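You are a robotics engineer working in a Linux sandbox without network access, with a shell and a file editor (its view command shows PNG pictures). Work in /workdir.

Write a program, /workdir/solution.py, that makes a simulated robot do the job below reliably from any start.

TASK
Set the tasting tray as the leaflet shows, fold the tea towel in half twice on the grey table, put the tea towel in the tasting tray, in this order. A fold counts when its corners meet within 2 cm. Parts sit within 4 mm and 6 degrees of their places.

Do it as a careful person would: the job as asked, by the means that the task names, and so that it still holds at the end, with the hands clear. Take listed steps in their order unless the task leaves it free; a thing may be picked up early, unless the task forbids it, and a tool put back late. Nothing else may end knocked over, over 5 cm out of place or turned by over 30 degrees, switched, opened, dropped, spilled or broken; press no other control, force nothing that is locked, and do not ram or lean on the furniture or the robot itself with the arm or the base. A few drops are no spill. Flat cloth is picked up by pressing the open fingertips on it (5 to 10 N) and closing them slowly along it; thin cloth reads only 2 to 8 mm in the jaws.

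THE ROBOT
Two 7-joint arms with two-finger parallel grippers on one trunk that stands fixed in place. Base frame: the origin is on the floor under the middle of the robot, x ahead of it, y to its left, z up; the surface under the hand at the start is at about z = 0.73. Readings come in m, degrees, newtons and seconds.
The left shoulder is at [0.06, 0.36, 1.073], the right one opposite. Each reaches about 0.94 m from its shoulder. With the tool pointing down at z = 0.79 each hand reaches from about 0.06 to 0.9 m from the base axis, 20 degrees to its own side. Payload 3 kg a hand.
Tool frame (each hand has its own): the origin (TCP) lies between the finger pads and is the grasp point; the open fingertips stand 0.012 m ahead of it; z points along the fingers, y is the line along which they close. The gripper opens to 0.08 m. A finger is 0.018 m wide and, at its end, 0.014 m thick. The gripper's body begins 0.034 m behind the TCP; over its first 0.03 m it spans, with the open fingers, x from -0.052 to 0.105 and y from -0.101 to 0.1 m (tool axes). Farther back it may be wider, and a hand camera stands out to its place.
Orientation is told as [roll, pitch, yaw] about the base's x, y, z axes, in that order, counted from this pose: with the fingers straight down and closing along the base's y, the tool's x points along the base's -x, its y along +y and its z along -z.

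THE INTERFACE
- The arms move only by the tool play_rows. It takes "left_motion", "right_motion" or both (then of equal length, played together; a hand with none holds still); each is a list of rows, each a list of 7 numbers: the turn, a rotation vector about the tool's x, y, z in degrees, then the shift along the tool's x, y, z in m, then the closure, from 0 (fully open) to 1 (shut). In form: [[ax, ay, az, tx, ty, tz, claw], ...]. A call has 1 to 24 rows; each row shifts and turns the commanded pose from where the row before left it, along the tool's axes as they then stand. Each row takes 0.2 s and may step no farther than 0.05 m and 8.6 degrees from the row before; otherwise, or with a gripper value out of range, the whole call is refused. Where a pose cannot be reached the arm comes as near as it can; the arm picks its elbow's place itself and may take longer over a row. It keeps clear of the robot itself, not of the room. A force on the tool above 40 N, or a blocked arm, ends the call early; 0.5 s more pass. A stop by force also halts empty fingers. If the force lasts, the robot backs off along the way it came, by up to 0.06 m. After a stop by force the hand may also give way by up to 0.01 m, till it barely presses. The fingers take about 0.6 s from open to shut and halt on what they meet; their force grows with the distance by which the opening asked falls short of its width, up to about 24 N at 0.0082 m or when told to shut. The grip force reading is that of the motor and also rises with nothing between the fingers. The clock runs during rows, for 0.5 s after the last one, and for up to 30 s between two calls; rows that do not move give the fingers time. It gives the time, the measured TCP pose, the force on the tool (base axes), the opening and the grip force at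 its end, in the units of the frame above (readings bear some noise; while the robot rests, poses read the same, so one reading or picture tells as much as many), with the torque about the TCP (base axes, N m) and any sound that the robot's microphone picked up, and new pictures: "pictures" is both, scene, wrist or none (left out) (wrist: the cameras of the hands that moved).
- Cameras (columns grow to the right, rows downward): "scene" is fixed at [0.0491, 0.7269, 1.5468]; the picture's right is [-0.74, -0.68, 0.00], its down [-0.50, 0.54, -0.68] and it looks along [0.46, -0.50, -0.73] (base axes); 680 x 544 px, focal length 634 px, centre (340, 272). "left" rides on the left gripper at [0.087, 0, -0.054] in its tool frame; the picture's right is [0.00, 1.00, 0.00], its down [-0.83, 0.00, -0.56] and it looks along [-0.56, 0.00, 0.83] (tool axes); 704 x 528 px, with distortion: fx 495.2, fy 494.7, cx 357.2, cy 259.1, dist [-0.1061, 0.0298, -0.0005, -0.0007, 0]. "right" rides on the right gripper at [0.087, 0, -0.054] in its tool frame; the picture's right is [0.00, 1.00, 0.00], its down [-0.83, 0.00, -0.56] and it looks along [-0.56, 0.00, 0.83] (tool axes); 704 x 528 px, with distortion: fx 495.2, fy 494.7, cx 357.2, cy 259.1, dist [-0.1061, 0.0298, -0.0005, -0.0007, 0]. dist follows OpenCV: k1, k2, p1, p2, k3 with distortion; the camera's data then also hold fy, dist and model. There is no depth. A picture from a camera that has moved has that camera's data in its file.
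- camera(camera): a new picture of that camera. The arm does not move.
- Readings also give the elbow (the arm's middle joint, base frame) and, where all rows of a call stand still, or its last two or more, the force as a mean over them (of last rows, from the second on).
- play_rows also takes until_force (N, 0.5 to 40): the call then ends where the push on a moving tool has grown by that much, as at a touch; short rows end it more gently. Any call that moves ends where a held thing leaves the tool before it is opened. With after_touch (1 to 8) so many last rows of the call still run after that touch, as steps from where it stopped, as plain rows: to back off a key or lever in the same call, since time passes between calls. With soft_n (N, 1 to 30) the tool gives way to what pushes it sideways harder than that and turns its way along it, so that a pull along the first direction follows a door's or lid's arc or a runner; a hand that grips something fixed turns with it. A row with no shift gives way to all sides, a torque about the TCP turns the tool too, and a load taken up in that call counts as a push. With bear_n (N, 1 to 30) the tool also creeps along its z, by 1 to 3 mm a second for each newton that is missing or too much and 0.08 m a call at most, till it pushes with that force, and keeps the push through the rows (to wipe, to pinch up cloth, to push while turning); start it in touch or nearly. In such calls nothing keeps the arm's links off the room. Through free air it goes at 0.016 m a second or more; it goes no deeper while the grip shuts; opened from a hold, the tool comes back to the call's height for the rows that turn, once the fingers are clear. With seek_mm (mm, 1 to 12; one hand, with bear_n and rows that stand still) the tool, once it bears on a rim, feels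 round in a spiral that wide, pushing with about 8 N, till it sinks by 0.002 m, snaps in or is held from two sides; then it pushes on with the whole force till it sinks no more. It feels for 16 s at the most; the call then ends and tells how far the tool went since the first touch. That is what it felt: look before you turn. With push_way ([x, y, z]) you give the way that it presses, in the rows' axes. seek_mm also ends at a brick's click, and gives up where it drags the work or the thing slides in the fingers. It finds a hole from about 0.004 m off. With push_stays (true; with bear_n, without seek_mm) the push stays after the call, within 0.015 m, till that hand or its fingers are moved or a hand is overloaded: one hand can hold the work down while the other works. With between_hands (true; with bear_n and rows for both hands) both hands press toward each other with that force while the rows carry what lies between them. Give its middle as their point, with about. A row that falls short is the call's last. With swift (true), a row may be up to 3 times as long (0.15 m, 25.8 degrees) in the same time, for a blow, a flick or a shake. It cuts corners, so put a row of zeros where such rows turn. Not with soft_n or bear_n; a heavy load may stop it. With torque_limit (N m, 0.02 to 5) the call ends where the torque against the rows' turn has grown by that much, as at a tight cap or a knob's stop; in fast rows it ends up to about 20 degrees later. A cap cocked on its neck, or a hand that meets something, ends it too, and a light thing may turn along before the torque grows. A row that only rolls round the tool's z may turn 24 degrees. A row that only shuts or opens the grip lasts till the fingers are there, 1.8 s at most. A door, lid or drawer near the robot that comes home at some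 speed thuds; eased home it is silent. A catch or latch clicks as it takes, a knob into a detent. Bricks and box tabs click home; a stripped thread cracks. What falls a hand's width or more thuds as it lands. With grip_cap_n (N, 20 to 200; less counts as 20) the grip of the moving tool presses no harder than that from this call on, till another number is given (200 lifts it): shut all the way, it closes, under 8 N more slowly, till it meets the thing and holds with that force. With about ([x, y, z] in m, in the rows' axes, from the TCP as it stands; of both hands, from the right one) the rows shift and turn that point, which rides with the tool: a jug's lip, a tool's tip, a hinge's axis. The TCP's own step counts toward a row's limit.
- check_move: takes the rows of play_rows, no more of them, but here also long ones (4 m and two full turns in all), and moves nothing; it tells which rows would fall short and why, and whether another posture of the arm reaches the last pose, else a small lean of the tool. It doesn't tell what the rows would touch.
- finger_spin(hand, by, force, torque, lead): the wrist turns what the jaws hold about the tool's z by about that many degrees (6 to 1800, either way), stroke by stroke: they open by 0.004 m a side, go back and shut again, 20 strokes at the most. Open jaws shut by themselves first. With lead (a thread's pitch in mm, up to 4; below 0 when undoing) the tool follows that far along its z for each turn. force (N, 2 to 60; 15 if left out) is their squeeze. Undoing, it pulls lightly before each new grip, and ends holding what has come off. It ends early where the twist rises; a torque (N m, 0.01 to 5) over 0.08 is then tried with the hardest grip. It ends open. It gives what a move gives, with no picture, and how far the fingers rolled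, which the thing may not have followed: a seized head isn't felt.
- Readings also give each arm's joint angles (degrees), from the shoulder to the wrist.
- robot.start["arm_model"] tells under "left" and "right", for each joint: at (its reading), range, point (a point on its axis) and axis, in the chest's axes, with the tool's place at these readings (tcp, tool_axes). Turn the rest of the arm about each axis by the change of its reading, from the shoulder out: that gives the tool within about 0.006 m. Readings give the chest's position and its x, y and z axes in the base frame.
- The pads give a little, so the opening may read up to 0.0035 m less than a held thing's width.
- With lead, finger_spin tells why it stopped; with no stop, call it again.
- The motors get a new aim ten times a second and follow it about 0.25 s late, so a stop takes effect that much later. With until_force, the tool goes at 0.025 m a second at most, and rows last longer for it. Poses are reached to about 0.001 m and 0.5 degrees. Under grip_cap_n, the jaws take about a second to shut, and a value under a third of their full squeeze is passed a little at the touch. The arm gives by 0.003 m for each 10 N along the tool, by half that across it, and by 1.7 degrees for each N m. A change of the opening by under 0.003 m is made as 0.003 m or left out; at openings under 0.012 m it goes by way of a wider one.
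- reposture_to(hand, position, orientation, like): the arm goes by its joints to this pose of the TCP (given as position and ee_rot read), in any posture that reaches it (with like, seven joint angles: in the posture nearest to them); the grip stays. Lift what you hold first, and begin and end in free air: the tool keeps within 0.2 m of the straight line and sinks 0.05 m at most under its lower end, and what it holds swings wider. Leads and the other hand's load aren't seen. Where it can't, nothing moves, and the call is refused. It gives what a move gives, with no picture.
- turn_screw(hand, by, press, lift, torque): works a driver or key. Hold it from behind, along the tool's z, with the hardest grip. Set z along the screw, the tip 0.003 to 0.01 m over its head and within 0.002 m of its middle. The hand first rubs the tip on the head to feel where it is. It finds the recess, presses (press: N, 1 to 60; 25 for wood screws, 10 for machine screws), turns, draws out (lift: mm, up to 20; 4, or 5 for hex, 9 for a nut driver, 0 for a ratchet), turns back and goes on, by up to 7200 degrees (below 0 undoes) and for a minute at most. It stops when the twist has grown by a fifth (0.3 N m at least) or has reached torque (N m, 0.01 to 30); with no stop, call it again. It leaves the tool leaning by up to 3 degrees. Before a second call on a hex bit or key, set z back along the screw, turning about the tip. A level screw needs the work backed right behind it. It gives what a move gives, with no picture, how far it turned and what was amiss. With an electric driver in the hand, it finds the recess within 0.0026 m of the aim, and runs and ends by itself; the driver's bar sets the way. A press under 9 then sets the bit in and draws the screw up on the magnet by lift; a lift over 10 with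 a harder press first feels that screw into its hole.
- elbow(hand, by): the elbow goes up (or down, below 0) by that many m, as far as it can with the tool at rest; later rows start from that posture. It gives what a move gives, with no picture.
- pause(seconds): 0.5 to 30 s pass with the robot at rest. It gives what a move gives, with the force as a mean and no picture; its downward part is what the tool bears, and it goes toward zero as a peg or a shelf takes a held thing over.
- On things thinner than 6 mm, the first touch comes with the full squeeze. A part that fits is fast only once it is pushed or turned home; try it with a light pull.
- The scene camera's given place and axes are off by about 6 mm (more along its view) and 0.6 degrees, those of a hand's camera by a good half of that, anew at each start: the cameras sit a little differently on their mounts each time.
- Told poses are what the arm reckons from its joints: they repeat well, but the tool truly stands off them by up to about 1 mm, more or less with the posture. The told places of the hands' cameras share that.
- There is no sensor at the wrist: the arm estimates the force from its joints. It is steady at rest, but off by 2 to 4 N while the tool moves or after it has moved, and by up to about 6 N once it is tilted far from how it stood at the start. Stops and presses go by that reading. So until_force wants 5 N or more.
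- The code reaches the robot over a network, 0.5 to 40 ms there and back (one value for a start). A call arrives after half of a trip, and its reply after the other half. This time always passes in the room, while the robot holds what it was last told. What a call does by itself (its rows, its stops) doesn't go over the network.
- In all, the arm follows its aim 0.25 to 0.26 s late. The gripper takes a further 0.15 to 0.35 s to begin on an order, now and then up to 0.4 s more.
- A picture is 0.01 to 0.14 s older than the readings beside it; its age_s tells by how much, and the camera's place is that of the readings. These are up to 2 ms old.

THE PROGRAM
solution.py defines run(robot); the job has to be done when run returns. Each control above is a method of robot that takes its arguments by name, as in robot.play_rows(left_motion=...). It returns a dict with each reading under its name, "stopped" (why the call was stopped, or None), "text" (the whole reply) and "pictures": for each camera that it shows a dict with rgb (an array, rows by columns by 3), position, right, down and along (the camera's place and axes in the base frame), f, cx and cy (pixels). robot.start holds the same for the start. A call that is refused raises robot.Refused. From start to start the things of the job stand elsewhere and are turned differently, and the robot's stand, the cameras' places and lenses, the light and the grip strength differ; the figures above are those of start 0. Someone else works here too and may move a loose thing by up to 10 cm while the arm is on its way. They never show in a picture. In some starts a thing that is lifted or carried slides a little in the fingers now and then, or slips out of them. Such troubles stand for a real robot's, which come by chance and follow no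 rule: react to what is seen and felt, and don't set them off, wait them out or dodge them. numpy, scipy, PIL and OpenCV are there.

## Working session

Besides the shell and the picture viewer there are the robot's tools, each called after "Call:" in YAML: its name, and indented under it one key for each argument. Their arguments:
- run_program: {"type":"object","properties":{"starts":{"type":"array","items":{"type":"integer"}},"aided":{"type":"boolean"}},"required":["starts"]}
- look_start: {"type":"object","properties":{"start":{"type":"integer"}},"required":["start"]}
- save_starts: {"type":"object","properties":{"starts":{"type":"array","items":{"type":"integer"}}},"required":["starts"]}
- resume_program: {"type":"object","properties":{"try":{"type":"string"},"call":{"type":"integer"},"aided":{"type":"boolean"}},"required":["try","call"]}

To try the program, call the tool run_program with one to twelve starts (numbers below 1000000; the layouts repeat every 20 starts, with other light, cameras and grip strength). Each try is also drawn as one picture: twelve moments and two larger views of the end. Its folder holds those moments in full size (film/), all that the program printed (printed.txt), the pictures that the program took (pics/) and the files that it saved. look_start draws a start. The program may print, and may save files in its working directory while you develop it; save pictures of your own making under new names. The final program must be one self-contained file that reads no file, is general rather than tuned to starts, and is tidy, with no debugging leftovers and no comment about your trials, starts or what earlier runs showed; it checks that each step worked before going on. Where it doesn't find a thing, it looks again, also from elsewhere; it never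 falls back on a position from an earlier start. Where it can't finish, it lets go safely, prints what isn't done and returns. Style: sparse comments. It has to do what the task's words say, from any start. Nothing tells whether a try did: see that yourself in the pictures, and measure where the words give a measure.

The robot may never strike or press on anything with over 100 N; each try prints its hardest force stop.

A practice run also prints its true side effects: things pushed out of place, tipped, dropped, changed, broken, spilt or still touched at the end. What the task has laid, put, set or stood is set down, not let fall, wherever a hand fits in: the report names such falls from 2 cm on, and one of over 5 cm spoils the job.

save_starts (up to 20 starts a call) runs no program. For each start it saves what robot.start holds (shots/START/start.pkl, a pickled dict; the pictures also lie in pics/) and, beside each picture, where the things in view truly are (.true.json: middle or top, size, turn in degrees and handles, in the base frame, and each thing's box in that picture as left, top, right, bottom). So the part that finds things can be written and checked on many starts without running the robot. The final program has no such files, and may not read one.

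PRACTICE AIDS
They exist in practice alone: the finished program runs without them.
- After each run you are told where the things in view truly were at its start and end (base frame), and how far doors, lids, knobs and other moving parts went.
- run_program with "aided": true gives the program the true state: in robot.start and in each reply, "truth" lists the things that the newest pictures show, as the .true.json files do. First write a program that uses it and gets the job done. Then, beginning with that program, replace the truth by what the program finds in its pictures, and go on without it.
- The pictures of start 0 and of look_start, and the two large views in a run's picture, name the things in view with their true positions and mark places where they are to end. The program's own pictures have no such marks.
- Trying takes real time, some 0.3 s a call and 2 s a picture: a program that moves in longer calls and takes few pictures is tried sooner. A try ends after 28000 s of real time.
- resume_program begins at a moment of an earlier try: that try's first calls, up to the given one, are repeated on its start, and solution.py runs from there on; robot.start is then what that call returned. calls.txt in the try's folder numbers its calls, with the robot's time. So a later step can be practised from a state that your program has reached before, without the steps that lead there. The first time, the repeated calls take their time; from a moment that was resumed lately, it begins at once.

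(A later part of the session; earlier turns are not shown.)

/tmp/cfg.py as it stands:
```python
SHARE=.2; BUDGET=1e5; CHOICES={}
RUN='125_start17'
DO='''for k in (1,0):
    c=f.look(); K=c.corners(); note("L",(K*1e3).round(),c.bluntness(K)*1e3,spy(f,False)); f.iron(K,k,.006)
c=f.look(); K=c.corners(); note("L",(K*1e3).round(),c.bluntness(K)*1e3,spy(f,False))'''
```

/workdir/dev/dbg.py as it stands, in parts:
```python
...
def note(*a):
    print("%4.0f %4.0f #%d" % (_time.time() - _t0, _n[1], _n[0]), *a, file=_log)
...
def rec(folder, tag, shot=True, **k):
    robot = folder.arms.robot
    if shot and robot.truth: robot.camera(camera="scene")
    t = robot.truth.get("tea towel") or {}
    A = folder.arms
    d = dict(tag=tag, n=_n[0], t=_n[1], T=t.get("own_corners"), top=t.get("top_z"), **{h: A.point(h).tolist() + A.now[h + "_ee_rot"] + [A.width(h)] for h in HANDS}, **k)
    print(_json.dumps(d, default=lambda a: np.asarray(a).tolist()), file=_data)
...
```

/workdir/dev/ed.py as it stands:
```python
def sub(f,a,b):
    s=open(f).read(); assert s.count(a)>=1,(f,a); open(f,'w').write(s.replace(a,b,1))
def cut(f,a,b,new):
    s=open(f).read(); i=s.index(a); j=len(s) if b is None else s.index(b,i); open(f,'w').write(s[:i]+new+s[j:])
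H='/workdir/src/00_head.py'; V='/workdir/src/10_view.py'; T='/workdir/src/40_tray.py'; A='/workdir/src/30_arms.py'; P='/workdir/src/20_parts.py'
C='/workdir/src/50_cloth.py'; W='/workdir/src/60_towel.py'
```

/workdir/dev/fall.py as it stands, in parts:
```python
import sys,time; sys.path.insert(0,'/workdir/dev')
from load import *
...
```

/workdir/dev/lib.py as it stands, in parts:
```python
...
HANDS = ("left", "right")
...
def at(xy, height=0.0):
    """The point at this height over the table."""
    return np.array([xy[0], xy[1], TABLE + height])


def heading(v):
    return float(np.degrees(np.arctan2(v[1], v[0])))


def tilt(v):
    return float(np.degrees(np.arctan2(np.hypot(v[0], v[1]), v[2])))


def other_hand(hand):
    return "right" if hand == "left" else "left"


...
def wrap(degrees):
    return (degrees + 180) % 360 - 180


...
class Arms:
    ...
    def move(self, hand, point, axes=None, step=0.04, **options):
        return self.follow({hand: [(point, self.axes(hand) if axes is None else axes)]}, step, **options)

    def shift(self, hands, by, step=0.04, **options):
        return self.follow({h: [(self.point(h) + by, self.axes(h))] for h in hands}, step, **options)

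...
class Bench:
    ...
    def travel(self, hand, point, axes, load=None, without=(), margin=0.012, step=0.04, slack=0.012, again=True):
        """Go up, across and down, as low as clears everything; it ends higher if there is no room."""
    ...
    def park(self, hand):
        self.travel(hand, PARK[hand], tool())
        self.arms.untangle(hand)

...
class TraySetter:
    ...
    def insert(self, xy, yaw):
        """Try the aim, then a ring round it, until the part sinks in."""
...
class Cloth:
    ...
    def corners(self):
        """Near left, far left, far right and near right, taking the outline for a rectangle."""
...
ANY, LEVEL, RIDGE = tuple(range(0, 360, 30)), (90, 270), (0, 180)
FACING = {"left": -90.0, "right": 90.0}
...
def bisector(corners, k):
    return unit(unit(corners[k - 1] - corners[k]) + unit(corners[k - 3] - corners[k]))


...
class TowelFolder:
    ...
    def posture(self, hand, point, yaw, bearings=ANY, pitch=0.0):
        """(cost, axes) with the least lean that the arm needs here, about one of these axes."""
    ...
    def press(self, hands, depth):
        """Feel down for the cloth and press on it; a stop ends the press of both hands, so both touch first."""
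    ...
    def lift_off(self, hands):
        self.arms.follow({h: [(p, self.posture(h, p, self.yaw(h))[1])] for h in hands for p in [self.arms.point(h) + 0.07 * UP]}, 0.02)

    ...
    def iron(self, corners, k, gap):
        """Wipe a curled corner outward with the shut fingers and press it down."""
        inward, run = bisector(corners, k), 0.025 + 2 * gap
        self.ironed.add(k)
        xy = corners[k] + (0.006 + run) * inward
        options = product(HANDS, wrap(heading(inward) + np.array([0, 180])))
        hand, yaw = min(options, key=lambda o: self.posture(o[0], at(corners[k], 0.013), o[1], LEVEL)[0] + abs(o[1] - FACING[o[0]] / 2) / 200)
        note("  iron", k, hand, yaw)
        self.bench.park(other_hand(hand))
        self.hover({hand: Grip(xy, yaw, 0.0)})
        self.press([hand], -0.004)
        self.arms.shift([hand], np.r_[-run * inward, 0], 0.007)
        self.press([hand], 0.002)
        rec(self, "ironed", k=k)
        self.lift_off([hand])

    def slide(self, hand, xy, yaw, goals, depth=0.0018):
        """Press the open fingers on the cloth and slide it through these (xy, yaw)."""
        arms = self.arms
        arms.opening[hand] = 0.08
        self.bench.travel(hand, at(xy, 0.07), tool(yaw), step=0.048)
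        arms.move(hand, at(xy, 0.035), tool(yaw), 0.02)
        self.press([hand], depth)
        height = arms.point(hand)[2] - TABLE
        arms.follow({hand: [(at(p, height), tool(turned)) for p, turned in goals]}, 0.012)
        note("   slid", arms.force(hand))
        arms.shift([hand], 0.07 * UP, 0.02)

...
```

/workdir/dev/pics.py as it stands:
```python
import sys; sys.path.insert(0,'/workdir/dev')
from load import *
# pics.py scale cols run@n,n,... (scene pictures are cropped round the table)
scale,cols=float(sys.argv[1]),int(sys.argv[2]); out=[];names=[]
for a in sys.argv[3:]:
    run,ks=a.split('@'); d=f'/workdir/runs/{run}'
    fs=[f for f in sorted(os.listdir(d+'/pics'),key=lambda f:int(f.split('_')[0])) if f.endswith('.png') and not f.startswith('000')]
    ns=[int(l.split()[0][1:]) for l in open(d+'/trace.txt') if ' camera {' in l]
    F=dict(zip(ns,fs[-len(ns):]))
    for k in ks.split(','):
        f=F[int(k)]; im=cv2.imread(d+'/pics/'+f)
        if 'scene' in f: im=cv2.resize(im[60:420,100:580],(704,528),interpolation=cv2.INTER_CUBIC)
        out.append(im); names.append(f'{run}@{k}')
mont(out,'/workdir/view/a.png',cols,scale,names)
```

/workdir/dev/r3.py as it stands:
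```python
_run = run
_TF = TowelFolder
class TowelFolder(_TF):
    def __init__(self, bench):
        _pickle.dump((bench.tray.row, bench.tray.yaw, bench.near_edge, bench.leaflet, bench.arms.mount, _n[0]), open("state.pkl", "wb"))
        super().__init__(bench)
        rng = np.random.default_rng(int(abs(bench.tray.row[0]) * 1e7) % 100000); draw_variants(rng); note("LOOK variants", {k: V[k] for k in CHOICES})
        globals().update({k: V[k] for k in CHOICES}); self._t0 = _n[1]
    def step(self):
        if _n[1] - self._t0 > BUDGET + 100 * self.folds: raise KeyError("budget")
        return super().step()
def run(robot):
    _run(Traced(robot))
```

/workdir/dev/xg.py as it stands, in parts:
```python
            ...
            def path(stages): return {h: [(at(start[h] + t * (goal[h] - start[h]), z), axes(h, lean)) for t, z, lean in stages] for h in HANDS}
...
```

```bash
cd /workdir && cat > /tmp/p.py <<'EOF'
import sys; sys.path.insert(0,'/workdir/dev')
from ed import *
cut(W,"        inward, run = bisector(corners, k)","    def slide(self",'''        arms, inward, run = self.arms, bisector(corners, k), 0.025 + 2 * gap
        self.ironed.add(k)
        end, options = corners[k] + 0.006 * inward, []
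        for hand, turn in product(HANDS, range(0, 360, 45)):
            yaw = wrap(heading(inward) + turn)
            cost, axes = self.posture(hand, at(end, 0.013), yaw, LEVEL)
            options.append((cost + abs(yaw - FACING[hand] / 2) / 200 + 0.4 * (turn % 180 > 0), hand, axes))
        cost, hand, axes = min(options, key=lambda option: option[0])
        note("  iron", k, hand, round(cost, 2), round(heading(axes[:, 1]) - 90), round(tilt(-axes[:, 2])))
        if cost > 4:
            return
        self.bench.park(other_hand(hand))
        arms.opening[hand] = 0.0
        self.bench.travel(hand, at(end + run * inward, 0.075), axes, step=0.048)
        arms.move(hand, at(end + run * inward, 0.035), axes, 0.02)
        self.press([hand], -0.004)
        arms.shift([hand], np.r_[-run * inward, 0], 0.007)
        self.press([hand], 0.003)
        rec(self, "ironed", k=k)
        self.lift_off([hand])

''')
EOF
python3 /tmp/p.py; ./xb 'for k in (1,):
    c=f.look(); K=c.corners(); note("L",(K*1e3).round(),c.bluntness(K)*1e3,spy(f,False), f.far, f.near); f.iron(K,k,.006)
c=f.look(); K=c.corners(); note("L",(K*1e3).round(),c.bluntness(K)*1e3,spy(f,False))' 125_start17
```

```text
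(no output)
```

Call:
resume_program:
  try: "132_start17"
  call: 406
  aided: true

```text
start 17: the program ran to its end; ended at 605 s after 6 calls; force stops 0; side effects: none; picture: runs/174_start17/film.png
truly, at the start (base frame, m): tasting cup middle [0.728, -0.27, 0.763], turned 113.0 degrees; infuser basket middle [0.469, -0.266, 0.757], turned -10.0 degrees; cup lid middle [0.725, -0.087, 0.743], turned -25.0 degrees; sand timer middle [0.573, -0.185, 0.772], turned -70.0 degrees; leaf caddy middle [0.747, -0.176, 0.753], turned 86.0 degrees; caddy lid middle [0.641, -0.157, 0.742], turned 106.0 degrees; tea towel middle [0.658, 0.12, 0.751], its own corners [[0.522, 0.078, 0.731], [0.619, 0.044, 0.731], [0.758, 0.236, 0.731], [0.691, 0.115, 0.773]], 19% lying open; grey table top [0.73, -0.135, 0.73], turned -90.0 degrees; tasting tray top [0.693, -0.465, 0.736], turned -90.0 degrees; tasting tray middle [0.645, -0.465, 0.744], turned -90.0 degrees
truly, at the end (base frame, m): tasting cup middle [0.508, -0.399, 0.769], turned 113.0 degrees; infuser basket middle [0.508, -0.398, 0.787], turned -10.0 degrees; cup lid middle [0.508, -0.398, 0.821], turned 6.0 degrees; sand timer middle [0.508, -0.472, 0.778], turned -150.0 degrees; leaf caddy middle [0.509, -0.537, 0.759], turned 37.0 degrees; caddy lid middle [0.51, -0.537, 0.787], turned 174.0 degrees; tea towel middle [0.681, -0.221, 0.734], its own corners [[0.575, -0.151, 0.738], [0.578, -0.154, 0.736], [0.573, -0.159, 0.734], [0.575, -0.154, 0.731]], 26% lying open; grey table top [0.73, -0.135, 0.73], turned -90.0 degrees; tasting tray top [0.693, -0.465, 0.736], turned -90.0 degrees; tasting tray middle [0.645, -0.465, 0.744], turned -90.0 degrees; tasting tray leaflet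 middle [0.897, -0.125, 0.863], turned -91.0 degrees
```

```bash
cd /workdir && d=$(ls -d runs/174*); cat $d/log.txt | cut -c1-220; cut -c1-170 $d/trace.txt
```

```text
   3  604 #4 L [[ 573. -149.]
 [ 805. -143.]
 [ 803. -301.]
 [ 574. -300.]] [5.5516136  5.43501677 2.00430075 0.36059148] T[[575,-151,8],[578,-154,6],[573,-159,4],[575,-154,1]] o0.26 S9/8 0.8038349285791397 0.41700000000000015
   3  604 #4   iron 1 right 4.52 0 25
   5  605 #6 L [[ 573. -149.]
 [ 804. -143.]
 [ 801. -301.]
 [ 574. -299.]] [5.45530793 5.49199664 1.08950925 0.84101831] T[[575,-151,8],[578,-154,6],[573,-159,4],[575,-154,1]] o0.26 S9/8
#1 0.0 camera {'camera': 'left'} 
#2 0.0 camera {'camera': 'right'} 
#3 603.7 play_rows L[1 [ 5.4 -0.7 -1.3] c0.00] p[ 0.5586 -0.2255  0.9243] r[ -0.1 -15.1   0.1] f[ 0.4  2.4 -0.3] w0.0796 g0 {} 
#4 603.7 camera {'camera': 'left'} 
#5 605.1 play_rows L[1 [-8.2  2.3  2.9] c0.00] p[ 0.566  -0.223   0.9227] r[  0. -15.   0.] f[ 0.5  1.6 -0.2] w0.0796 g0 {} 
#6 605.1 camera {'camera': 'left'} 
```

```bash
cd /workdir && mkdir -p bak/src_175 && cp src/*.py bak/src_175/ && echo 'BUDGET=1000; CHOICES={}' > /tmp/cfg.py; ./mk dev/dbg.py dev/r3.py /tmp/cfg.py
```

```text
(no output)
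```

Call:
run_program:
  starts: [112,113,114,115,116,117,118,119,120,121,122,123]
  aided: true

```text
start 112: the program ran to its end; ended at 908 s after 560 calls; force stops 0; side effects: none; picture: runs/175_start112/film.png
truly, at the start (base frame, m): tasting cup middle [0.56, -0.063, 0.763], turned 4.0 degrees; infuser basket middle [0.726, -0.108, 0.757], turned 77.0 degrees; cup lid middle [0.746, 0.052, 0.743], turned -139.0 degrees; sand timer middle [0.615, -0.176, 0.772], turned -178.0 degrees; leaf caddy middle [0.598, 0.076, 0.753], turned -98.0 degrees; caddy lid middle [0.661, -0.005, 0.742], turned -135.0 degrees; tea towel middle [0.651, 0.269, 0.752], its own corners [[0.529, 0.294, 0.732], [0.607, 0.228, 0.731], [0.789, 0.316, 0.731], [0.696, 0.26, 0.745]], 19% lying open; grey table top [0.73, 0.015, 0.73], turned -90.0 degrees; tasting tray top [0.693, -0.315, 0.736], turned -90.0 degrees; tasting tray middle [0.645, -0.315, 0.744], turned -90.0 degrees
truly, at the end (base frame, m): tasting cup middle [0.508, -0.248, 0.769], turned 14.0 degrees; infuser basket middle [0.506, -0.248, 0.787], turned 77.0 degrees; cup lid middle [0.507, -0.248, 0.821], turned -149.0 degrees; sand timer middle [0.507, -0.323, 0.778], turned 103.0 degrees; leaf caddy middle [0.508, -0.387, 0.759], turned -149.0 degrees; caddy lid middle [0.507, -0.387, 0.787], turned -73.0 degrees; tea towel middle [0.687, -0.309, 0.743], its own corners [[0.792, -0.378, 0.742], [0.794, -0.38, 0.737], [0.783, -0.385, 0.759], [0.786, -0.381, 0.759]], 24% lying open; grey table top [0.73, 0.015, 0.73], turned -90.0 degrees; tasting tray top [0.693, -0.315, 0.736], turned -90.0 degrees; tasting tray middle [0.645, -0.315, 0.744], turned -90.0 degrees

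start 113: the program ran to its end; ended at 981 s after 746 calls; force stops 0; side effects: none; picture: runs/175_start113/film.png
truly, at the start (base frame, m): tasting cup middle [0.458, -0.245, 0.763], turned -105.0 degrees; infuser basket middle [0.634, -0.314, 0.757], turned -176.0 degrees; cup lid middle [0.48, -0.127, 0.743], turned 46.0 degrees; sand timer middle [0.566, -0.193, 0.772], turned -79.0 degrees; leaf caddy middle [0.663, -0.226, 0.753], turned -167.0 degrees; caddy lid middle [0.694, -0.091, 0.742], turned 133.0 degrees; tea towel middle [0.547, 0.088, 0.75], its own corners [[0.422, 0.097, 0.731], [0.505, 0.045, 0.731], [0.7, 0.125, 0.731], [0.571, 0.022, 0.735]], 19% lying open; grey table top [0.68, -0.135, 0.73], turned -90.0 degrees; tasting tray top [0.643, -0.465, 0.736], turned -90.0 degrees; tasting tray middle [0.595, -0.465, 0.744], turned -90.0 degrees; tasting tray leaflet middle [0.874, -0.135, 0.863], turned -90.0 degrees
truly, at the end (base frame, m): tasting cup middle [0.457, -0.398, 0.769], turned -105.0 degrees; infuser basket middle [0.457, -0.397, 0.787], turned -178.0 degrees; cup lid middle [0.457, -0.396, 0.821], turned 45.0 degrees; sand timer middle [0.458, -0.471, 0.778], turned -158.0 degrees; leaf caddy middle [0.457, -0.536, 0.759], turned 138.0 degrees; caddy lid middle [0.457, -0.536, 0.787], turned 101.0 degrees; tea towel middle [0.63, -0.455, 0.742], its own corners [[0.733, -0.531, 0.74], [0.721, -0.512, 0.76], [0.729, -0.538, 0.738], [0.734, -0.533, 0.738]], 25% lying open; grey table top [0.68, -0.135, 0.73], turned -90.0 degrees; tasting tray top [0.642, -0.464, 0.736], turned -90.0 degrees; tasting tray middle [0.594, -0.464, 0.744], turned -90.0 degrees
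truly, parts that move: door lever turns from 0 (shut) to 40 (open) degrees: -0 at the start, -0 to -0 on the way, -0 at the end

start 114: the program ran to its end; ended at 1374 s after 822 calls; force stops 5, the hardest at 42 N; side effects: none; picture: runs/175_start114/film.png
truly, at the start (base frame, m): tasting cup middle [0.709, -0.282, 0.763], turned 54.0 degrees; infuser basket middle [0.587, -0.263, 0.757], turned -38.0 degrees; cup lid middle [0.404, -0.162, 0.743], turned 170.0 degrees; sand timer middle [0.666, -0.077, 0.772], turned 179.0 degrees; leaf caddy middle [0.633, -0.156, 0.753], turned -10.0 degrees; caddy lid middle [0.547, -0.182, 0.742], turned 72.0 degrees; tea towel middle [0.591, 0.152, 0.748], its own corners [[0.467, 0.139, 0.732], [0.549, 0.105, 0.731], [0.717, 0.232, 0.731], [0.628, 0.174, 0.763]], 20% lying open; grey table top [0.68, -0.135, 0.73], turned -90.0 degrees; tasting tray top [0.643, -0.465, 0.736], turned -90.0 degrees; tasting tray middle [0.595, -0.465, 0.744], turned -90.0 degrees; tasting tray leaflet middle [0.882, -0.124, 0.863], turned -90.0 degrees
truly, at the end (base frame, m): tasting cup middle [0.459, -0.399, 0.769], turned 54.0 degrees; infuser basket middle [0.458, -0.399, 0.787], turned -38.0 degrees; cup lid middle [0.459, -0.399, 0.821], turned 170.0 degrees; sand timer middle [0.458, -0.474, 0.778], turned 99.0 degrees; leaf caddy middle [0.457, -0.537, 0.759], turned -59.0 degrees; caddy lid middle [0.457, -0.537, 0.787], turned 142.0 degrees; tea towel middle [0.458, 0.045, 0.735], its own corners [[0.637, 0.157, 0.74], [0.415, 0.272, 0.752], [0.556, -0.055, 0.749], [0.415, -0.215, 0.731]], 60% lying open; grey table top [0.68, -0.135, 0.73], turned -90.0 degrees; tasting tray top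 [0.643, -0.465, 0.736], turned -90.0 degrees; tasting tray middle [0.595, -0.465, 0.744], turned -90.0 degrees
truly, parts that move: door lever turns from 0 (shut) to 40 (open) degrees: -0 at the start, -0 to -0 on the way, -0 at the end
Not done: the towel is not folded and in the tray ('budget').

start 115: the program ran to its end; ended at 1276 s after 777 calls; force stops 1, the hardest at 40 N; side effects: none; picture: runs/175_start115/film.png
truly, at the start (base frame, m): tasting cup middle [0.544, -0.229, 0.763], turned 165.0 degrees; infuser basket middle [0.71, -0.243, 0.757], turned 91.0 degrees; cup lid middle [0.582, -0.136, 0.743], turned 103.0 degrees; sand timer middle [0.508, -0.152, 0.772], turned -153.0 degrees; leaf caddy middle [0.642, -0.265, 0.753], turned -81.0 degrees; caddy lid middle [0.679, -0.055, 0.742], turned 0.0 degrees; tea towel middle [0.654, 0.114, 0.751], its own corners [[0.528, 0.102, 0.731], [0.632, 0.069, 0.731], [0.788, 0.165, 0.767], [0.716, 0.074, 0.758]], 19% lying open; grey table top [0.73, -0.085, 0.73], turned -90.0 degrees; tasting tray top [0.693, -0.415, 0.736], turned -90.0 degrees; tasting tray middle [0.645, -0.415, 0.744], turned -90.0 degrees
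truly, at the end (base frame, m): tasting cup middle [0.508, -0.349, 0.769], turned -175.0 degrees; infuser basket middle [0.509, -0.348, 0.787], turned 121.0 degrees; cup lid middle [0.509, -0.348, 0.821], turned 132.0 degrees; sand timer middle [0.509, -0.423, 0.778], turned 128.0 degrees; leaf caddy middle [0.508, -0.488, 0.759], turned 171.0 degrees; caddy lid middle [0.507, -0.488, 0.787], turned 71.0 degrees; tea towel middle [0.604, 0.064, 0.734], its own corners [[0.724, -0.149, 0.731], [0.474, -0.153, 0.746], [0.489, 0.271, 0.739], [0.732, 0.248, 0.731]], 84% lying open; grey table top [0.73, -0.085, 0.73], turned -90.0 degrees; tasting tray top [0.693, -0.415, 0.736], turned -90.0 degrees; tasting tray middle [0.645, -0.415, 0.744], turned -90.0 degrees
truly, parts that move: door lever turns from 0 (shut) to 40 (open) degrees: -0 at the start, -0 to -0 on the way, -0 at the end
Not done: the towel is not folded and in the tray ('budget').

start 116: the program ran to its end; ended at 1024 s after 643 calls; force stops 3, the hardest at 40 N; side effects: none; picture: runs/175_start116/film.png
truly, at the start (base frame, m): tasting cup middle [0.611, -0.022, 0.763], turned -112.0 degrees; infuser basket middle [0.639, -0.155, 0.757], turned 88.0 degrees; cup lid middle [0.737, -0.21, 0.743], turned 174.0 degrees; sand timer middle [0.731, -0.034, 0.772], turned 45.0 degrees; leaf caddy middle [0.529, -0.06, 0.753], turned -123.0 degrees; caddy lid middle [0.523, -0.197, 0.742], turned 136.0 degrees; tea towel middle [0.662, 0.213, 0.751], its own corners [[0.523, 0.188, 0.748], [0.612, 0.166, 0.731], [0.805, 0.265, 0.731], [0.673, 0.159, 0.755]], 22% lying open; grey table top [0.78, -0.035, 0.73], turned -90.0 degrees; tasting tray top [0.743,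 -0.365, 0.736], turned -90.0 degrees; tasting tray middle [0.695, -0.365, 0.744], turned -90.0 degrees
truly, at the end (base frame, m): tasting cup middle [0.558, -0.299, 0.769], turned -112.0 degrees; infuser basket middle [0.557, -0.299, 0.787], turned 88.0 degrees; cup lid middle [0.557, -0.299, 0.821], turned -126.0 degrees; sand timer middle [0.559, -0.373, 0.778], turned -35.0 degrees; leaf caddy middle [0.558, -0.438, 0.759], turned -172.0 degrees; caddy lid middle [0.558, -0.438, 0.787], turned -124.0 degrees; tea towel middle [0.743, -0.357, 0.745], its own corners [[0.845, -0.427, 0.743], [0.843, -0.426, 0.755], [0.842, -0.426, 0.763], [0.839, -0.426, 0.767]], 24% lying open; grey table top [0.78, -0.035, 0.73], turned -90.0 degrees; tasting tray top [0.743, -0.365, 0.736], turned -90.0 degrees; tasting tray middle [0.695, -0.365, 0.744], turned -90.0 degrees

start 117: the program ran to its end; ended at 778 s after 489 calls; force stops 1, the hardest at 40 N; side effects: none; picture: runs/175_start117/film.png
truly, at the start (base frame, m): tasting cup middle [0.728, -0.27, 0.763], turned 113.0 degrees; infuser basket middle [0.469, -0.266, 0.757], turned -10.0 degrees; cup lid middle [0.725, -0.087, 0.743], turned -25.0 degrees; sand timer middle [0.573, -0.185, 0.772], turned -70.0 degrees; leaf caddy middle [0.747, -0.177, 0.753], turned 86.0 degrees; caddy lid middle [0.641, -0.157, 0.742], turned 106.0 degrees; tea towel middle [0.658, 0.12, 0.751], its own corners [[0.522, 0.077, 0.731], [0.619, 0.043, 0.731], [0.758, 0.236, 0.731], [0.691, 0.115, 0.773]], 19% lying open; grey table top [0.73, -0.135, 0.73], turned -90.0 degrees; tasting tray top [0.693, -0.465, 0.736], turned -90.0 degrees; tasting tray middle [0.645, -0.465, 0.744], turned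 -90.0 degrees
truly, at the end (base frame, m): tasting cup middle [0.507, -0.398, 0.769], turned 113.0 degrees; infuser basket middle [0.508, -0.399, 0.787], turned -19.0 degrees; cup lid middle [0.508, -0.399, 0.821], turned 6.0 degrees; sand timer middle [0.509, -0.473, 0.778], turned -151.0 degrees; leaf caddy middle [0.507, -0.537, 0.759], turned 135.0 degrees; caddy lid middle [0.506, -0.537, 0.787], turned 177.0 degrees; tea towel middle [0.685, -0.461, 0.745], its own corners [[0.784, -0.539, 0.737], [0.782, -0.539, 0.757], [0.778, -0.543, 0.755], [0.775, -0.542, 0.761]], 23% lying open; grey table top [0.73, -0.135, 0.73], turned -90.0 degrees; tasting tray top [0.693, -0.465, 0.736], turned -90.0 degrees; tasting tray middle [0.645, -0.465, 0.744], turned -90.0 degrees

start 118: the program ran to its end; ended at 869 s after 531 calls; force stops 0; side effects: none; picture: runs/175_start118/film.png
truly, at the start (base frame, m): tasting cup middle [0.33, -0.134, 0.763], turned 66.0 degrees; infuser basket middle [0.576, -0.069, 0.757], turned 103.0 degrees; cup lid middle [0.521, 0.082, 0.743], turned -78.0 degrees; sand timer middle [0.626, -0.161, 0.772], turned 100.0 degrees; leaf caddy middle [0.465, -0.164, 0.753], turned -32.0 degrees; caddy lid middle [0.487, -0.064, 0.742], turned -159.0 degrees; tea towel middle [0.509, 0.208, 0.748], its own corners [[0.379, 0.25, 0.731], [0.438, 0.178, 0.731], [0.663, 0.185, 0.731], [0.559, 0.224, 0.744]], 22% lying open; grey table top [0.63, 0.015, 0.73], turned -90.0 degrees; tasting tray top [0.593, -0.315, 0.736], turned -90.0 degrees; tasting tray middle [0.545, -0.315, 0.744], turned -90.0 degrees; tasting tray leaflet middle [0.81, 0.043, 0.863], turned -91.0 degrees
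truly, at the end (base frame, m): tasting cup middle [0.409, -0.248, 0.769], turned 66.0 degrees; infuser basket middle [0.409, -0.247, 0.787], turned 113.0 degrees; cup lid middle [0.41, -0.247, 0.821], turned -78.0 degrees; sand timer middle [0.408, -0.322, 0.778], turned 20.0 degrees; leaf caddy middle [0.408, -0.388, 0.759], turned -83.0 degrees; caddy lid middle [0.408, -0.388, 0.787], turned -86.0 degrees; tea towel middle [0.58, -0.312, 0.742], its own corners [[0.683, -0.391, 0.75], [0.674, -0.389, 0.749], [0.678, -0.393, 0.739], [0.677, -0.394, 0.737]], 25% lying open; grey table top [0.63, 0.015, 0.73], turned -90.0 degrees; tasting tray top [0.593, -0.315, 0.736], turned -90.0 degrees; tasting tray middle [0.545, -0.315, 0.744], turned -90.0 degrees

start 119: the program ran to its end; ended at 889 s after 567 calls; force stops 1, the hardest at 40 N; side effects: none; picture: runs/175_start119/film.png
truly, at the start (base frame, m): tasting cup middle [0.502, -0.134, 0.763], turned -77.0 degrees; infuser basket middle [0.629, -0.233, 0.757], turned -79.0 degrees; cup lid middle [0.725, -0.225, 0.743], turned -125.0 degrees; sand timer middle [0.458, -0.242, 0.772], turned 8.0 degrees; leaf caddy middle [0.656, -0.06, 0.753], turned 145.0 degrees; caddy lid middle [0.739, -0.088, 0.742], turned -88.0 degrees; tea towel middle [0.604, 0.173, 0.75], its own corners [[0.487, 0.112, 0.731], [0.584, 0.112, 0.731], [0.667, 0.309, 0.731], [0.682, 0.141, 0.735]], 20% lying open; grey table top [0.73, -0.085, 0.73], turned -90.0 degrees; tasting tray top [0.693, -0.415, 0.736], turned -90.0 degrees; tasting tray middle [0.645, -0.415, 0.744], turned -90.0 degrees
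truly, at the end (base frame, m): tasting cup middle [0.509, -0.349, 0.769], turned -97.0 degrees; infuser basket middle [0.51, -0.35, 0.787], turned -79.0 degrees; cup lid middle [0.51, -0.351, 0.821], turned -125.0 degrees; sand timer middle [0.509, -0.423, 0.778], turned -52.0 degrees; leaf caddy middle [0.507, -0.487, 0.759], turned 102.0 degrees; caddy lid middle [0.507, -0.487, 0.787], turned -20.0 degrees; tea towel middle [0.69, -0.422, 0.743], its own corners [[0.792, -0.498, 0.743], [0.788, -0.498, 0.752], [0.786, -0.495, 0.752], [0.78, -0.493, 0.761]], 24% lying open; grey table top [0.73, -0.085, 0.73], turned -90.0 degrees; tasting tray top [0.693, -0.415, 0.736], turned -90.0 degrees; tasting tray middle [0.645, -0.415, 0.744], turned -90.0 degrees

start 120: the program ran to its end; ended at 1478 s after 887 calls; force stops 5, the hardest at 40 N; side effects: none; picture: runs/175_start120/film.png
truly, at the start (base frame, m): tasting cup middle [0.674, 0.085, 0.763], turned 1.0 degrees; infuser basket middle [0.557, -0.083, 0.757], turned -113.0 degrees; cup lid middle [0.757, -0.098, 0.743], turned 113.0 degrees; sand timer middle [0.636, -0.038, 0.772], turned -11.0 degrees; leaf caddy middle [0.549, 0.002, 0.753], turned -152.0 degrees; caddy lid middle [0.564, 0.078, 0.742], turned -95.0 degrees; tea towel middle [0.613, 0.258, 0.751], its own corners [[0.491, 0.207, 0.733], [0.583, 0.197, 0.731], [0.695, 0.37, 0.733], [0.676, 0.229, 0.745]], 19% lying open; tasting tray top [0.693, -0.265, 0.736], turned -90.0 degrees; tasting tray middle [0.645, -0.265, 0.744], turned -90.0 degrees
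truly, at the end (base frame, m): tasting cup middle [0.508, -0.2, 0.769], turned -9.0 degrees; infuser basket middle [0.509, -0.201, 0.787], turned -109.0 degrees; cup lid middle [0.509, -0.201, 0.821], turned 113.0 degrees; sand timer middle [0.507, -0.273, 0.778], turned 68.0 degrees; leaf caddy middle [0.508, -0.338, 0.759], turned 138.0 degrees; caddy lid middle [0.508, -0.338, 0.787], turned -9.0 degrees; tea towel middle [0.683, -0.265, 0.742], its own corners [[0.786, -0.343, 0.743], [0.777, -0.329, 0.759], [0.784, -0.345, 0.737], [0.783, -0.344, 0.739]], 25% lying open; grey table top [0.73, 0.065, 0.73], turned -90.0 degrees; tasting tray top [0.693, -0.265, 0.736], turned -90.0 degrees; tasting tray middle [0.645, -0.265, 0.744], turned -90.0 degrees

start 121: the program ran to its end; ended at 755 s after 470 calls; force stops 0; side effects: none; picture: runs/175_start121/film.png
truly, at the start (base frame, m): tasting cup middle [0.392, -0.214, 0.763], turned -91.0 degrees; infuser basket middle [0.524, -0.198, 0.757], turned 56.0 degrees; cup lid middle [0.631, -0.24, 0.743], turned -111.0 degrees; sand timer middle [0.67, -0.133, 0.772], turned 125.0 degrees; leaf caddy middle [0.41, -0.024, 0.753], turned 70.0 degrees; caddy lid middle [0.506, -0.108, 0.742], turned -112.0 degrees; tea towel middle [0.532, 0.078, 0.75], its own corners [[0.41, 0.096, 0.734], [0.502, 0.036, 0.731], [0.659, 0.137, 0.732], [0.636, 0.188, 0.731]], 25% lying open; grey table top [0.63, -0.085, 0.73], turned -90.0 degrees; tasting tray top [0.593, -0.415, 0.736], turned -90.0 degrees; tasting tray middle [0.545, -0.415, 0.744], turned -90.0 degrees; tasting tray leaflet middle [0.824, -0.085, 0.863], turned -90.0 degrees
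truly, at the end (base frame, m): tasting cup middle [0.408, -0.349, 0.769], turned -90.0 degrees; infuser basket middle [0.407, -0.35, 0.787], turned 56.0 degrees; cup lid middle [0.408, -0.35, 0.821], turned -130.0 degrees; sand timer middle [0.409, -0.422, 0.778], turned 44.0 degrees; leaf caddy middle [0.409, -0.486, 0.759], turned 23.0 degrees; caddy lid middle [0.409, -0.487, 0.787], turned -42.0 degrees; tea towel middle [0.586, -0.408, 0.745], its own corners [[0.681, -0.488, 0.739], [0.682, -0.481, 0.74], [0.69, -0.484, 0.744], [0.686, -0.485, 0.751]], 24% lying open; grey table top [0.63, -0.085, 0.73], turned -90.0 degrees; tasting tray top [0.593, -0.415, 0.736], turned -90.0 degrees; tasting tray middle [0.545, -0.415, 0.744], turned -90.0 degrees

start 122: the program ran to its end; ended at 969 s after 602 calls; force stops 0; side effects: none; picture: runs/175_start122/film.png
truly, at the start (base frame, m): tasting cup middle [0.591, -0.124, 0.763], turned 106.0 degrees; infuser basket middle [0.585, -0.244, 0.757], turned -173.0 degrees; cup lid middle [0.668, -0.221, 0.743], turned -82.0 degrees; sand timer middle [0.457, -0.152, 0.772], turned -125.0 degrees; leaf caddy middle [0.452, -0.245, 0.753], turned 80.0 degrees; caddy lid middle [0.496, -0.057, 0.742], turned 42.0 degrees; tea towel middle [0.597, 0.173, 0.752], its own corners [[0.471, 0.181, 0.732], [0.557, 0.123, 0.731], [0.762, 0.204, 0.731], [0.654, 0.121, 0.766]], 19% lying open; grey table top [0.68, -0.085, 0.73], turned -90.0 degrees; tasting tray top [0.643, -0.415, 0.736], turned -90.0 degrees; tasting tray middle [0.595, -0.415, 0.744], turned -90.0 degrees; tasting tray leaflet middle [0.867, -0.07, 0.863], turned -86.0 degrees
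truly, at the end (base frame, m): tasting cup middle [0.459, -0.349, 0.769], turned 117.0 degrees; infuser basket middle [0.459, -0.349, 0.787], turned -156.0 degrees; cup lid middle [0.46, -0.349, 0.821], turned -83.0 degrees; sand timer middle [0.459, -0.422, 0.778], turned 155.0 degrees; leaf caddy middle [0.459, -0.488, 0.759], turned -9.0 degrees; caddy lid middle [0.459, -0.488, 0.787], turned 111.0 degrees; tea towel middle [0.633, -0.415, 0.743], its own corners [[0.724, -0.493, 0.76], [0.718, -0.487, 0.767], [0.731, -0.488, 0.737], [0.733, -0.49, 0.757]], 25% lying open; grey table top [0.68, -0.085, 0.73], turned -90.0 degrees; tasting tray top [0.643, -0.415, 0.736], turned -90.0 degrees; tasting tray middle [0.595, -0.415, 0.744], turned -90.0 degrees

start 123: the program ran to its end; ended at 719 s after 473 calls; force stops 1, the hardest at 40 N; side effects: none; picture: runs/175_start123/film.png
truly, at the start (base frame, m): tasting cup middle [0.478, -0.13, 0.763], turned -100.0 degrees; infuser basket middle [0.586, -0.091, 0.757], turned 41.0 degrees; cup lid middle [0.709, 0.056, 0.743], turned 77.0 degrees; sand timer middle [0.71, -0.126, 0.772], turned -134.0 degrees; leaf caddy middle [0.485, -0.044, 0.753], turned -141.0 degrees; caddy lid middle [0.51, 0.059, 0.742], turned -75.0 degrees; tea towel middle [0.586, 0.28, 0.752], its own corners [[0.465, 0.27, 0.732], [0.576, 0.24, 0.731], [0.716, 0.367, 0.732], [0.685, 0.277, 0.766]], 19% lying open; grey table top [0.68, 0.015, 0.73], turned -90.0 degrees; tasting tray top [0.643, -0.315, 0.736], turned -90.0 degrees; tasting tray middle [0.595, -0.315, 0.744], turned -90.0 degrees; tasting tray leaflet middle [0.868, 0.017, 0.863], turned -90.0 degrees
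truly, at the end (base frame, m): tasting cup middle [0.458, -0.249, 0.769], turned -121.0 degrees; infuser basket middle [0.458, -0.249, 0.787], turned 41.0 degrees; cup lid middle [0.459, -0.249, 0.821], turned 78.0 degrees; sand timer middle [0.458, -0.322, 0.778], turned -54.0 degrees; leaf caddy middle [0.457, -0.387, 0.759], turned 169.0 degrees; caddy lid middle [0.456, -0.387, 0.787], turned -8.0 degrees; tea towel middle [0.64, -0.315, 0.743], its own corners [[0.741, -0.385, 0.737], [0.746, -0.386, 0.753], [0.742, -0.39, 0.752], [0.738, -0.386, 0.762]], 24% lying open; grey table top [0.68, 0.015, 0.73], turned -90.0 degrees; tasting tray top [0.643, -0.315, 0.736], turned -90.0 degrees; tasting tray middle [0.595, -0.315, 0.744], turned -90.0 degrees
```

```bash
cd /workdir; for d in runs/175*; do echo "== $d $(grep -c LOOK $d/log.txt) looks, $(grep -c ' iron' $d/log.txt) irons"; grep -E "TROUBLE|GAVE|TRAYDONE" $d/log.txt | cut -c1-130 | head -8; grep LOOK $d/log.txt | tail -1 | cut -c1-200; done
```

```text
== runs/175_start112 19 looks, 3 irons
 257  215 #184 TRAYDONE
1163  902 #556 LOOK 2 s3t3 area 0.0330 True [228. 119. 224. 154.] [269. 258.] rag 19 T[[792,-378,12],[794,-380,7],[783,-385,29],[786,-381,29]] o0.24 S25/12
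== runs/175_start113 16 looks, 3 irons
 440  390 #411 TRAYDONE
 950  742 #606 TROUBLE the right hand did not arrive (None)
1218  971 #741 LOOK 2 s2t1 area 0.0340 True [219. 143. 230. 154.] [275. 263.] rag 7 T[[733,-531,10],[721,-512,30],[729,-538,8],[734,-533,8]] o0.25 S35/27
== runs/175_start114 21 looks, 2 irons
 274  226 #189 TRAYDONE
 670  464 #315 TROUBLE the towel is not in the fingers
1651 1174 #710 TROUBLE the towel is not in the fingers
1691 1204 #728 TROUBLE the towel is not in the fingers
1949 1359 #811 GAVE UP KeyError('budget')
1697 1212 #736 LOOK 0 s0t0 area 0.0268 True [119. 243. 100. 218.] [196. 303.] rag 34 T[[652,143,8],[648,140,16],[676,86,4],[694,86,3]] o0.20 S72/71
== runs/175_start115 21 looks, 1 irons
 276  237 #223 TRAYDONE
1594 1262 #767 GAVE UP KeyError('budget')
1533 1215 #740 LOOK 0 s2t4 area 0.1109 True [259. 413. 256. 444.] [504. 496.] rag 35 T[[711,-134,1],[472,-138,16],[486,301,2],[742,244,4]] o0.85 S490/490
== runs/175_start116 24 looks, 5 irons
 253  215 #189 TRAYDONE
1254 1019 #639 LOOK 2 s4t3 area 0.0329 True [215. 140. 227. 155.] [278. 253.] rag 7 T[[845,-427,13],[843,-426,25],[842,-426,33],[839,-426,37]] o0.24 S25/6
== runs/175_start117 14 looks, 2 irons
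 104   78 #54 TROUBLE the basket has moved {'name': 'infuser basket', 'centre': [0.528, -0.271, 0.757], 'size': [0.059, 0.058, 0.0
 337  278 #218 TRAYDONE
 984  767 #484 LOOK 2 s2t1 area 0.0321 True [232.  92. 230. 159.] [278. 242.] rag 34 T[[784,-539,7],[782,-539,27],[778,-543,25],[775,-542,31]] o0.23 S26/9
== runs/175_start118 14 looks, 1 irons
 200  167 #139 TROUBLE the caddy has moved {'name': 'leaf caddy', 'centre': [0.423, -0.098, 0.753], 'size': [0.039, 0.039, 0.046],
 336  287 #221 TRAYDONE
1165  864 #527 LOOK 2 s2t1 area 0.0340 True [233. 133. 231. 154.] [278. 268.] rag 9 T[[683,-391,20],[674,-389,19],[678,-393,9],[677,-394,7]] o0.25 S15/9
== runs/175_start119 18 looks, 4 irons
 206  174 #137 TROUBLE the right hand did not arrive (stopped in row 4 (right hand): the held thing left the tool; the commanded p
 360  305 #240 TRAYDONE
1094  871 #553 LOOK 2 s2t1 area 0.0328 True [211. 144. 224. 158.] [273. 256.] rag 10 T[[792,-498,13],[788,-498,22],[786,-495,22],[780,-493,31]] o0.24 S22/13
== runs/175_start120 28 looks, 5 irons
 104   81 #56 TROUBLE the basket has moved {'name': 'infuser basket', 'centre': [0.503, -0.072, 0.757], 'size': [0.059, 0.058, 0.0
 324  262 #202 TROUBLE the right hand did not arrive (stopped in row 11 (right hand): the held thing left the tool; the commanded 
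 358  298 #236 TRAYDONE
 670  496 #338 TROUBLE the towel is not in the fingers
1836 1474 #883 LOOK 2 s4t4 area 0.0338 True [231. 135. 230. 152.] [273. 269.] rag 8 T[[786,-343,13],[777,-329,29],[784,-345,7],[783,-344,9]] o0.25 S28/17
== runs/175_start121 14 looks, 2 irons
 252  221 #184 TRAYDONE
 966  750 #466 LOOK 2 s3t1 area 0.0327 True [215. 123. 228. 156.] [276. 246.] rag 13 T[[681,-488,9],[682,-481,10],[690,-484,14],[686,-485,21]] o0.24 S13/10
== runs/175_start122 16 looks, 3 irons
 120   84 #56 TROUBLE the basket has moved {'name': 'infuser basket', 'centre': [0.594, -0.149, 0.757], 'size': [0.059, 0.058, 0.0
 222  156 #97 TROUBLE the right hand did not arrive (stopped in row 1 (right hand): the held thing left the tool; the commanded po
 440  357 #261 TRAYDONE
1284  959 #597 LOOK 2 s2t1 area 0.0332 True [217. 138. 228. 152.] [272. 258.] rag 6 T[[724,-493,30],[718,-487,37],[731,-488,7],[733,-490,27]] o0.25 S33/15
== runs/175_start123 13 looks, 0 irons
 272  232 #207 TRAYDONE
 933  702 #459 LOOK 2 s2t1 area 0.0320 True [200. 133. 232. 154.] [276. 240.] rag 14 T[[741,-385,7],[746,-386,23],[742,-390,22],[738,-386,32]] o0.24 S25/8
```

```bash
cd /workdir && A=""; for s in 112 113 116 117 118 119 120 121 122 123; do n=$(grep LOOK runs/175_start$s/log.txt | tail -1 | awk '{print substr($3,2)}'); A="$A 175_start$s@$n"; done; echo $A; python3 dev/pics.py .6 4 $A; for s in 112 113 116 117 118 119 120 121 122 123; do echo $s; grep -E "LOOK 2|behind" runs/175_start$s/log.txt | sed 's/.*T\[\[/[[/' | cut -c1-120; python3 - <<EOF
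import json,numpy as np
for l in open('/workdir/runs/175_start$s/data.txt'):
    d=json.loads(l)
    if d['tag'] in('over','down'): print('   ',d['tag'],((np.array(d['T'])-d['right'][:3])*1e3).round().astype(int).tolist(), d['right'][2:])
EOF
done
```

```text
175_start112@556 175_start113@741 175_start116@639 175_start117@484 175_start118@527 175_start119@553 175_start120@883 175_start121@466 175_start122@597 175_start123@459
112
[[475,112,6],[474,112,2],[473,112,12],[476,110,11]] o0.26 S10/4
[[402,140,1],[403,140,-1],[403,142,11],[401,139,10]] o0.26 S12/4
[[447,134,97],[450,135,84],[463,140,108],[454,134,111]] o0.20 S28/17
[[792,-378,12],[794,-380,7],[783,-385,29],[786,-381,29]] o0.24 S25/12
    over [[7, -24, 4], [10, -22, -6], [-3, -24, 17], [-1, -16, 19]] [1.0162, 0.0, -0.1, -89.7, 0.0059]
    down [[7, -24, 3], [9, -23, -7], [-3, -24, 16], [-1, -17, 18]] [0.7698, 0.0, -0.1, -90.1, 0.0059]
113
[[433,-35,5],[431,-29,17],[427,-43,2],[430,-39,4]] o0.25 S21/15
[[356,-10,4],[362,-10,18],[350,-5,-6],[352,-9,2]] o0.26 S27/13
[[407,-5,97],[407,-24,98],[404,-2,88],[401,-7,95]] o0.21 S24/22
[[733,-531,10],[721,-512,30],[729,-538,8],[734,-533,8]] o0.25 S35/27
    over [[-1, -29, 2], [1, -7, 4], [2, -35, -2], [1, -28, 4]] [1.0165, -0.1, 0.2, -89.9, 0.0044]
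    down [[-1, -28, 3], [1, -7, 5], [1, -34, -3], [1, -28, 5]] [0.7713, 0.1, -0.1, -90.3, 0.0044]
116
[[520,63,1],[522,68,3],[522,64,14],[520,66,15]] o0.27 S14/5
[[457,95,1],[463,93,3],[458,93,12],[460,96,14]] o0.26 S13/6
[[449,87,-3],[454,85,1],[449,85,10],[451,88,12]] o0.25 S15/5
[[503,84,99],[507,83,100],[505,84,109],[515,83,112]] o0.20 S18/12
[[845,-427,13],[843,-426,25],[842,-426,33],[839,-426,37]] o0.24 S25/6
    over [[7, -28, 9], [-1, -23, 9], [-2, -23, 18], [-11, -19, 19]] [1.017, -0.2, -0.2, -89.0, 0.0043]
    down [[16, -14, 7], [-1, -24, 9], [-2, -23, 17], [-11, -20, 19]] [0.77, 0.1, 0.1, -88.9, 0.0043]
117
[[473,-38,2],[475,-35,4],[469,-37,6],[469,-34,15]] o0.27 S14/6
[[401,-17,-5],[403,-19,1],[402,-13,2],[403,-13,13]] o0.26 S19/6
[[459,-17,81],[452,-22,105],[453,-15,106],[463,-17,110]] o0.21 S29/12
[[784,-539,7],[782,-539,27],[778,-543,25],[775,-542,31]] o0.23 S26/9
    over [[8, -25, -11], [3, -21, 14], [1, -24, 14], [-6, -22, 16]] [1.0176, 0.0, -0.3, -90.3, 0.0046]
    down [[8, -25, -11], [3, -21, 15], [1, -24, 15], [-6, -22, 17]] [0.7703, 0.2, 0.2, -90.7, 0.0046]
118
[[375,109,14],[376,116,12],[373,109,4],[371,111,1]] o0.26 S14/8
[[305,130,14],[311,129,12],[304,130,3],[306,133,1]] o0.26 S13/7
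[[303,132,14],[309,130,12],[303,132,3],[304,134,1]] o0.26 S13/6
[[369,122,121],[366,129,100],[361,129,98],[349,124,88]] o0.21 S39/20
[[683,-391,20],[674,-389,19],[678,-393,9],[677,-394,7]] o0.25 S15/9
    over [[5, -20, 25], [-2, -23, 9], [-2, -25, 6], [14, -21, 0]] [1.0166, 0.1, 0.1, -90.8, 0.0044]
    down [[5, -19, 25], [-2, -22, 9], [-2, -24, 6], [8, -27, -1]] [0.7706, 0.0, -0.2, -91.2, 0.0044]
119
[[466,12,7],[470,15,10],[472,14,11],[470,20,22]] o0.25 S17/9
[[403,37,-6],[404,33,5],[404,32,6],[410,33,21]] o0.25 S28/8
[[397,29,-7],[397,25,3],[398,24,5],[403,25,21]] o0.25 S29/7
[[450,25,82],[449,22,107],[451,21,107],[467,20,110]] o0.20 S33/18
[[792,-498,13],[788,-498,22],[786,-495,22],[780,-493,31]] o0.24 S22/13
    over [[10, -27, -8], [4, -25, 16], [2, -20, 16], [-7, -20, 16]] [1.0168, 0.1, -0.1, -90.7, 0.0049]
    down [[11, -27, -7], [4, -25, 16], [2, -21, 16], [-6, -21, 17]] [0.7701, 0.0, -0.1, -91.1, 0.0049]
120
[[479,159,4],[484,165,21],[473,163,1],[473,166,3]] o0.26 S23/11
[[401,169,3],[406,165,20],[404,175,-3],[407,175,0]] o0.26 S25/10
[[399,174,1],[404,170,19],[403,179,-5],[406,179,-1]] o0.26 S26/9
[[454,175,103],[470,165,105],[451,178,91],[451,176,92]] o0.22 S27/23
[[786,-343,13],[777,-329,29],[784,-345,7],[783,-344,9]] o0.25 S28/17
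    over [[-6, -27, 14], [-14, -11, 12], [5, -31, 1], [4, -30, 2]] [1.0169, -0.3, -0.1, -90.0, 0.004]
    down [[-6, -27, 14], [-14, -13, 12], [4, -32, 0], [4, -31, 3]] [0.7708, 0.3, 0.0, -89.9, 0.004]
121
[[371,13,4],[374,17,5],[375,16,13],[373,17,21]] o0.27 S18/5
[[305,41,3],[310,38,4],[308,38,11],[308,39,19]] o0.26 S16/6
[[362,40,92],[362,36,94],[362,36,103],[369,32,114]] o0.21 S24/11
[[681,-488,9],[682,-481,10],[690,-484,14],[686,-485,21]] o0.24 S13/10
    over [[6, -31, 0], [1, -22, 3], [0, -23, 11], [-5, -20, 21]] [1.0172, 0.0, 0.0, -89.0, 0.0042]
    down [[5, -31, -1], [1, -22, 3], [0, -24, 12], [-4, -21, 21]] [0.7701, 0.0, 0.1, -89.0, 0.0042]
122
[[431,15,14],[429,18,18],[425,9,1],[429,13,5]] o0.26 S20/10
[[357,29,15],[361,30,19],[356,35,-10],[354,31,5]] o0.26 S30/7
[[403,28,106],[419,24,109],[404,26,78],[396,23,103]] o0.21 S34/23
[[724,-493,30],[718,-487,37],[731,-488,7],[733,-490,27]] o0.25 S33/15
    over [[9, -23, 14], [-13, -20, 14], [11, -23, -13], [11, -20, 12]] [1.0176, -0.3, 0.0, -90.4, 0.0042]
    down [[7, -24, 14], [-13, -19, 14], [8, -24, -15], [9, -22, 12]] [0.7701, 0.0, -0.2, -90.4, 0.0042]
123
[[418,111,1],[421,116,3],[421,113,4],[419,114,13]] o0.26 S12/6
[[350,139,-7],[353,136,1],[350,137,2],[351,139,12]] o0.26 S19/4
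[[345,134,-12],[347,131,-4],[345,133,-3],[343,135,9]] o0.25 S21/6
[[403,130,88],[391,127,110],[391,129,112],[409,126,124]] o0.20 S37/18
[[741,-385,7],[746,-386,23],[742,-390,22],[738,-386,32]] o0.24 S25/8
    over [[12, -21, -2], [10, -23, 21], [9, -25, 24], [-8, -17, 29]] [1.0173, -0.2, -0.1, -90.6, 0.0043]
    down [[12, -23, -2], [10, -24, 21], [9, -26, 24], [-8, -18, 29]] [0.7703, 0.2, 0.2, -90.4, 0.0043]
```

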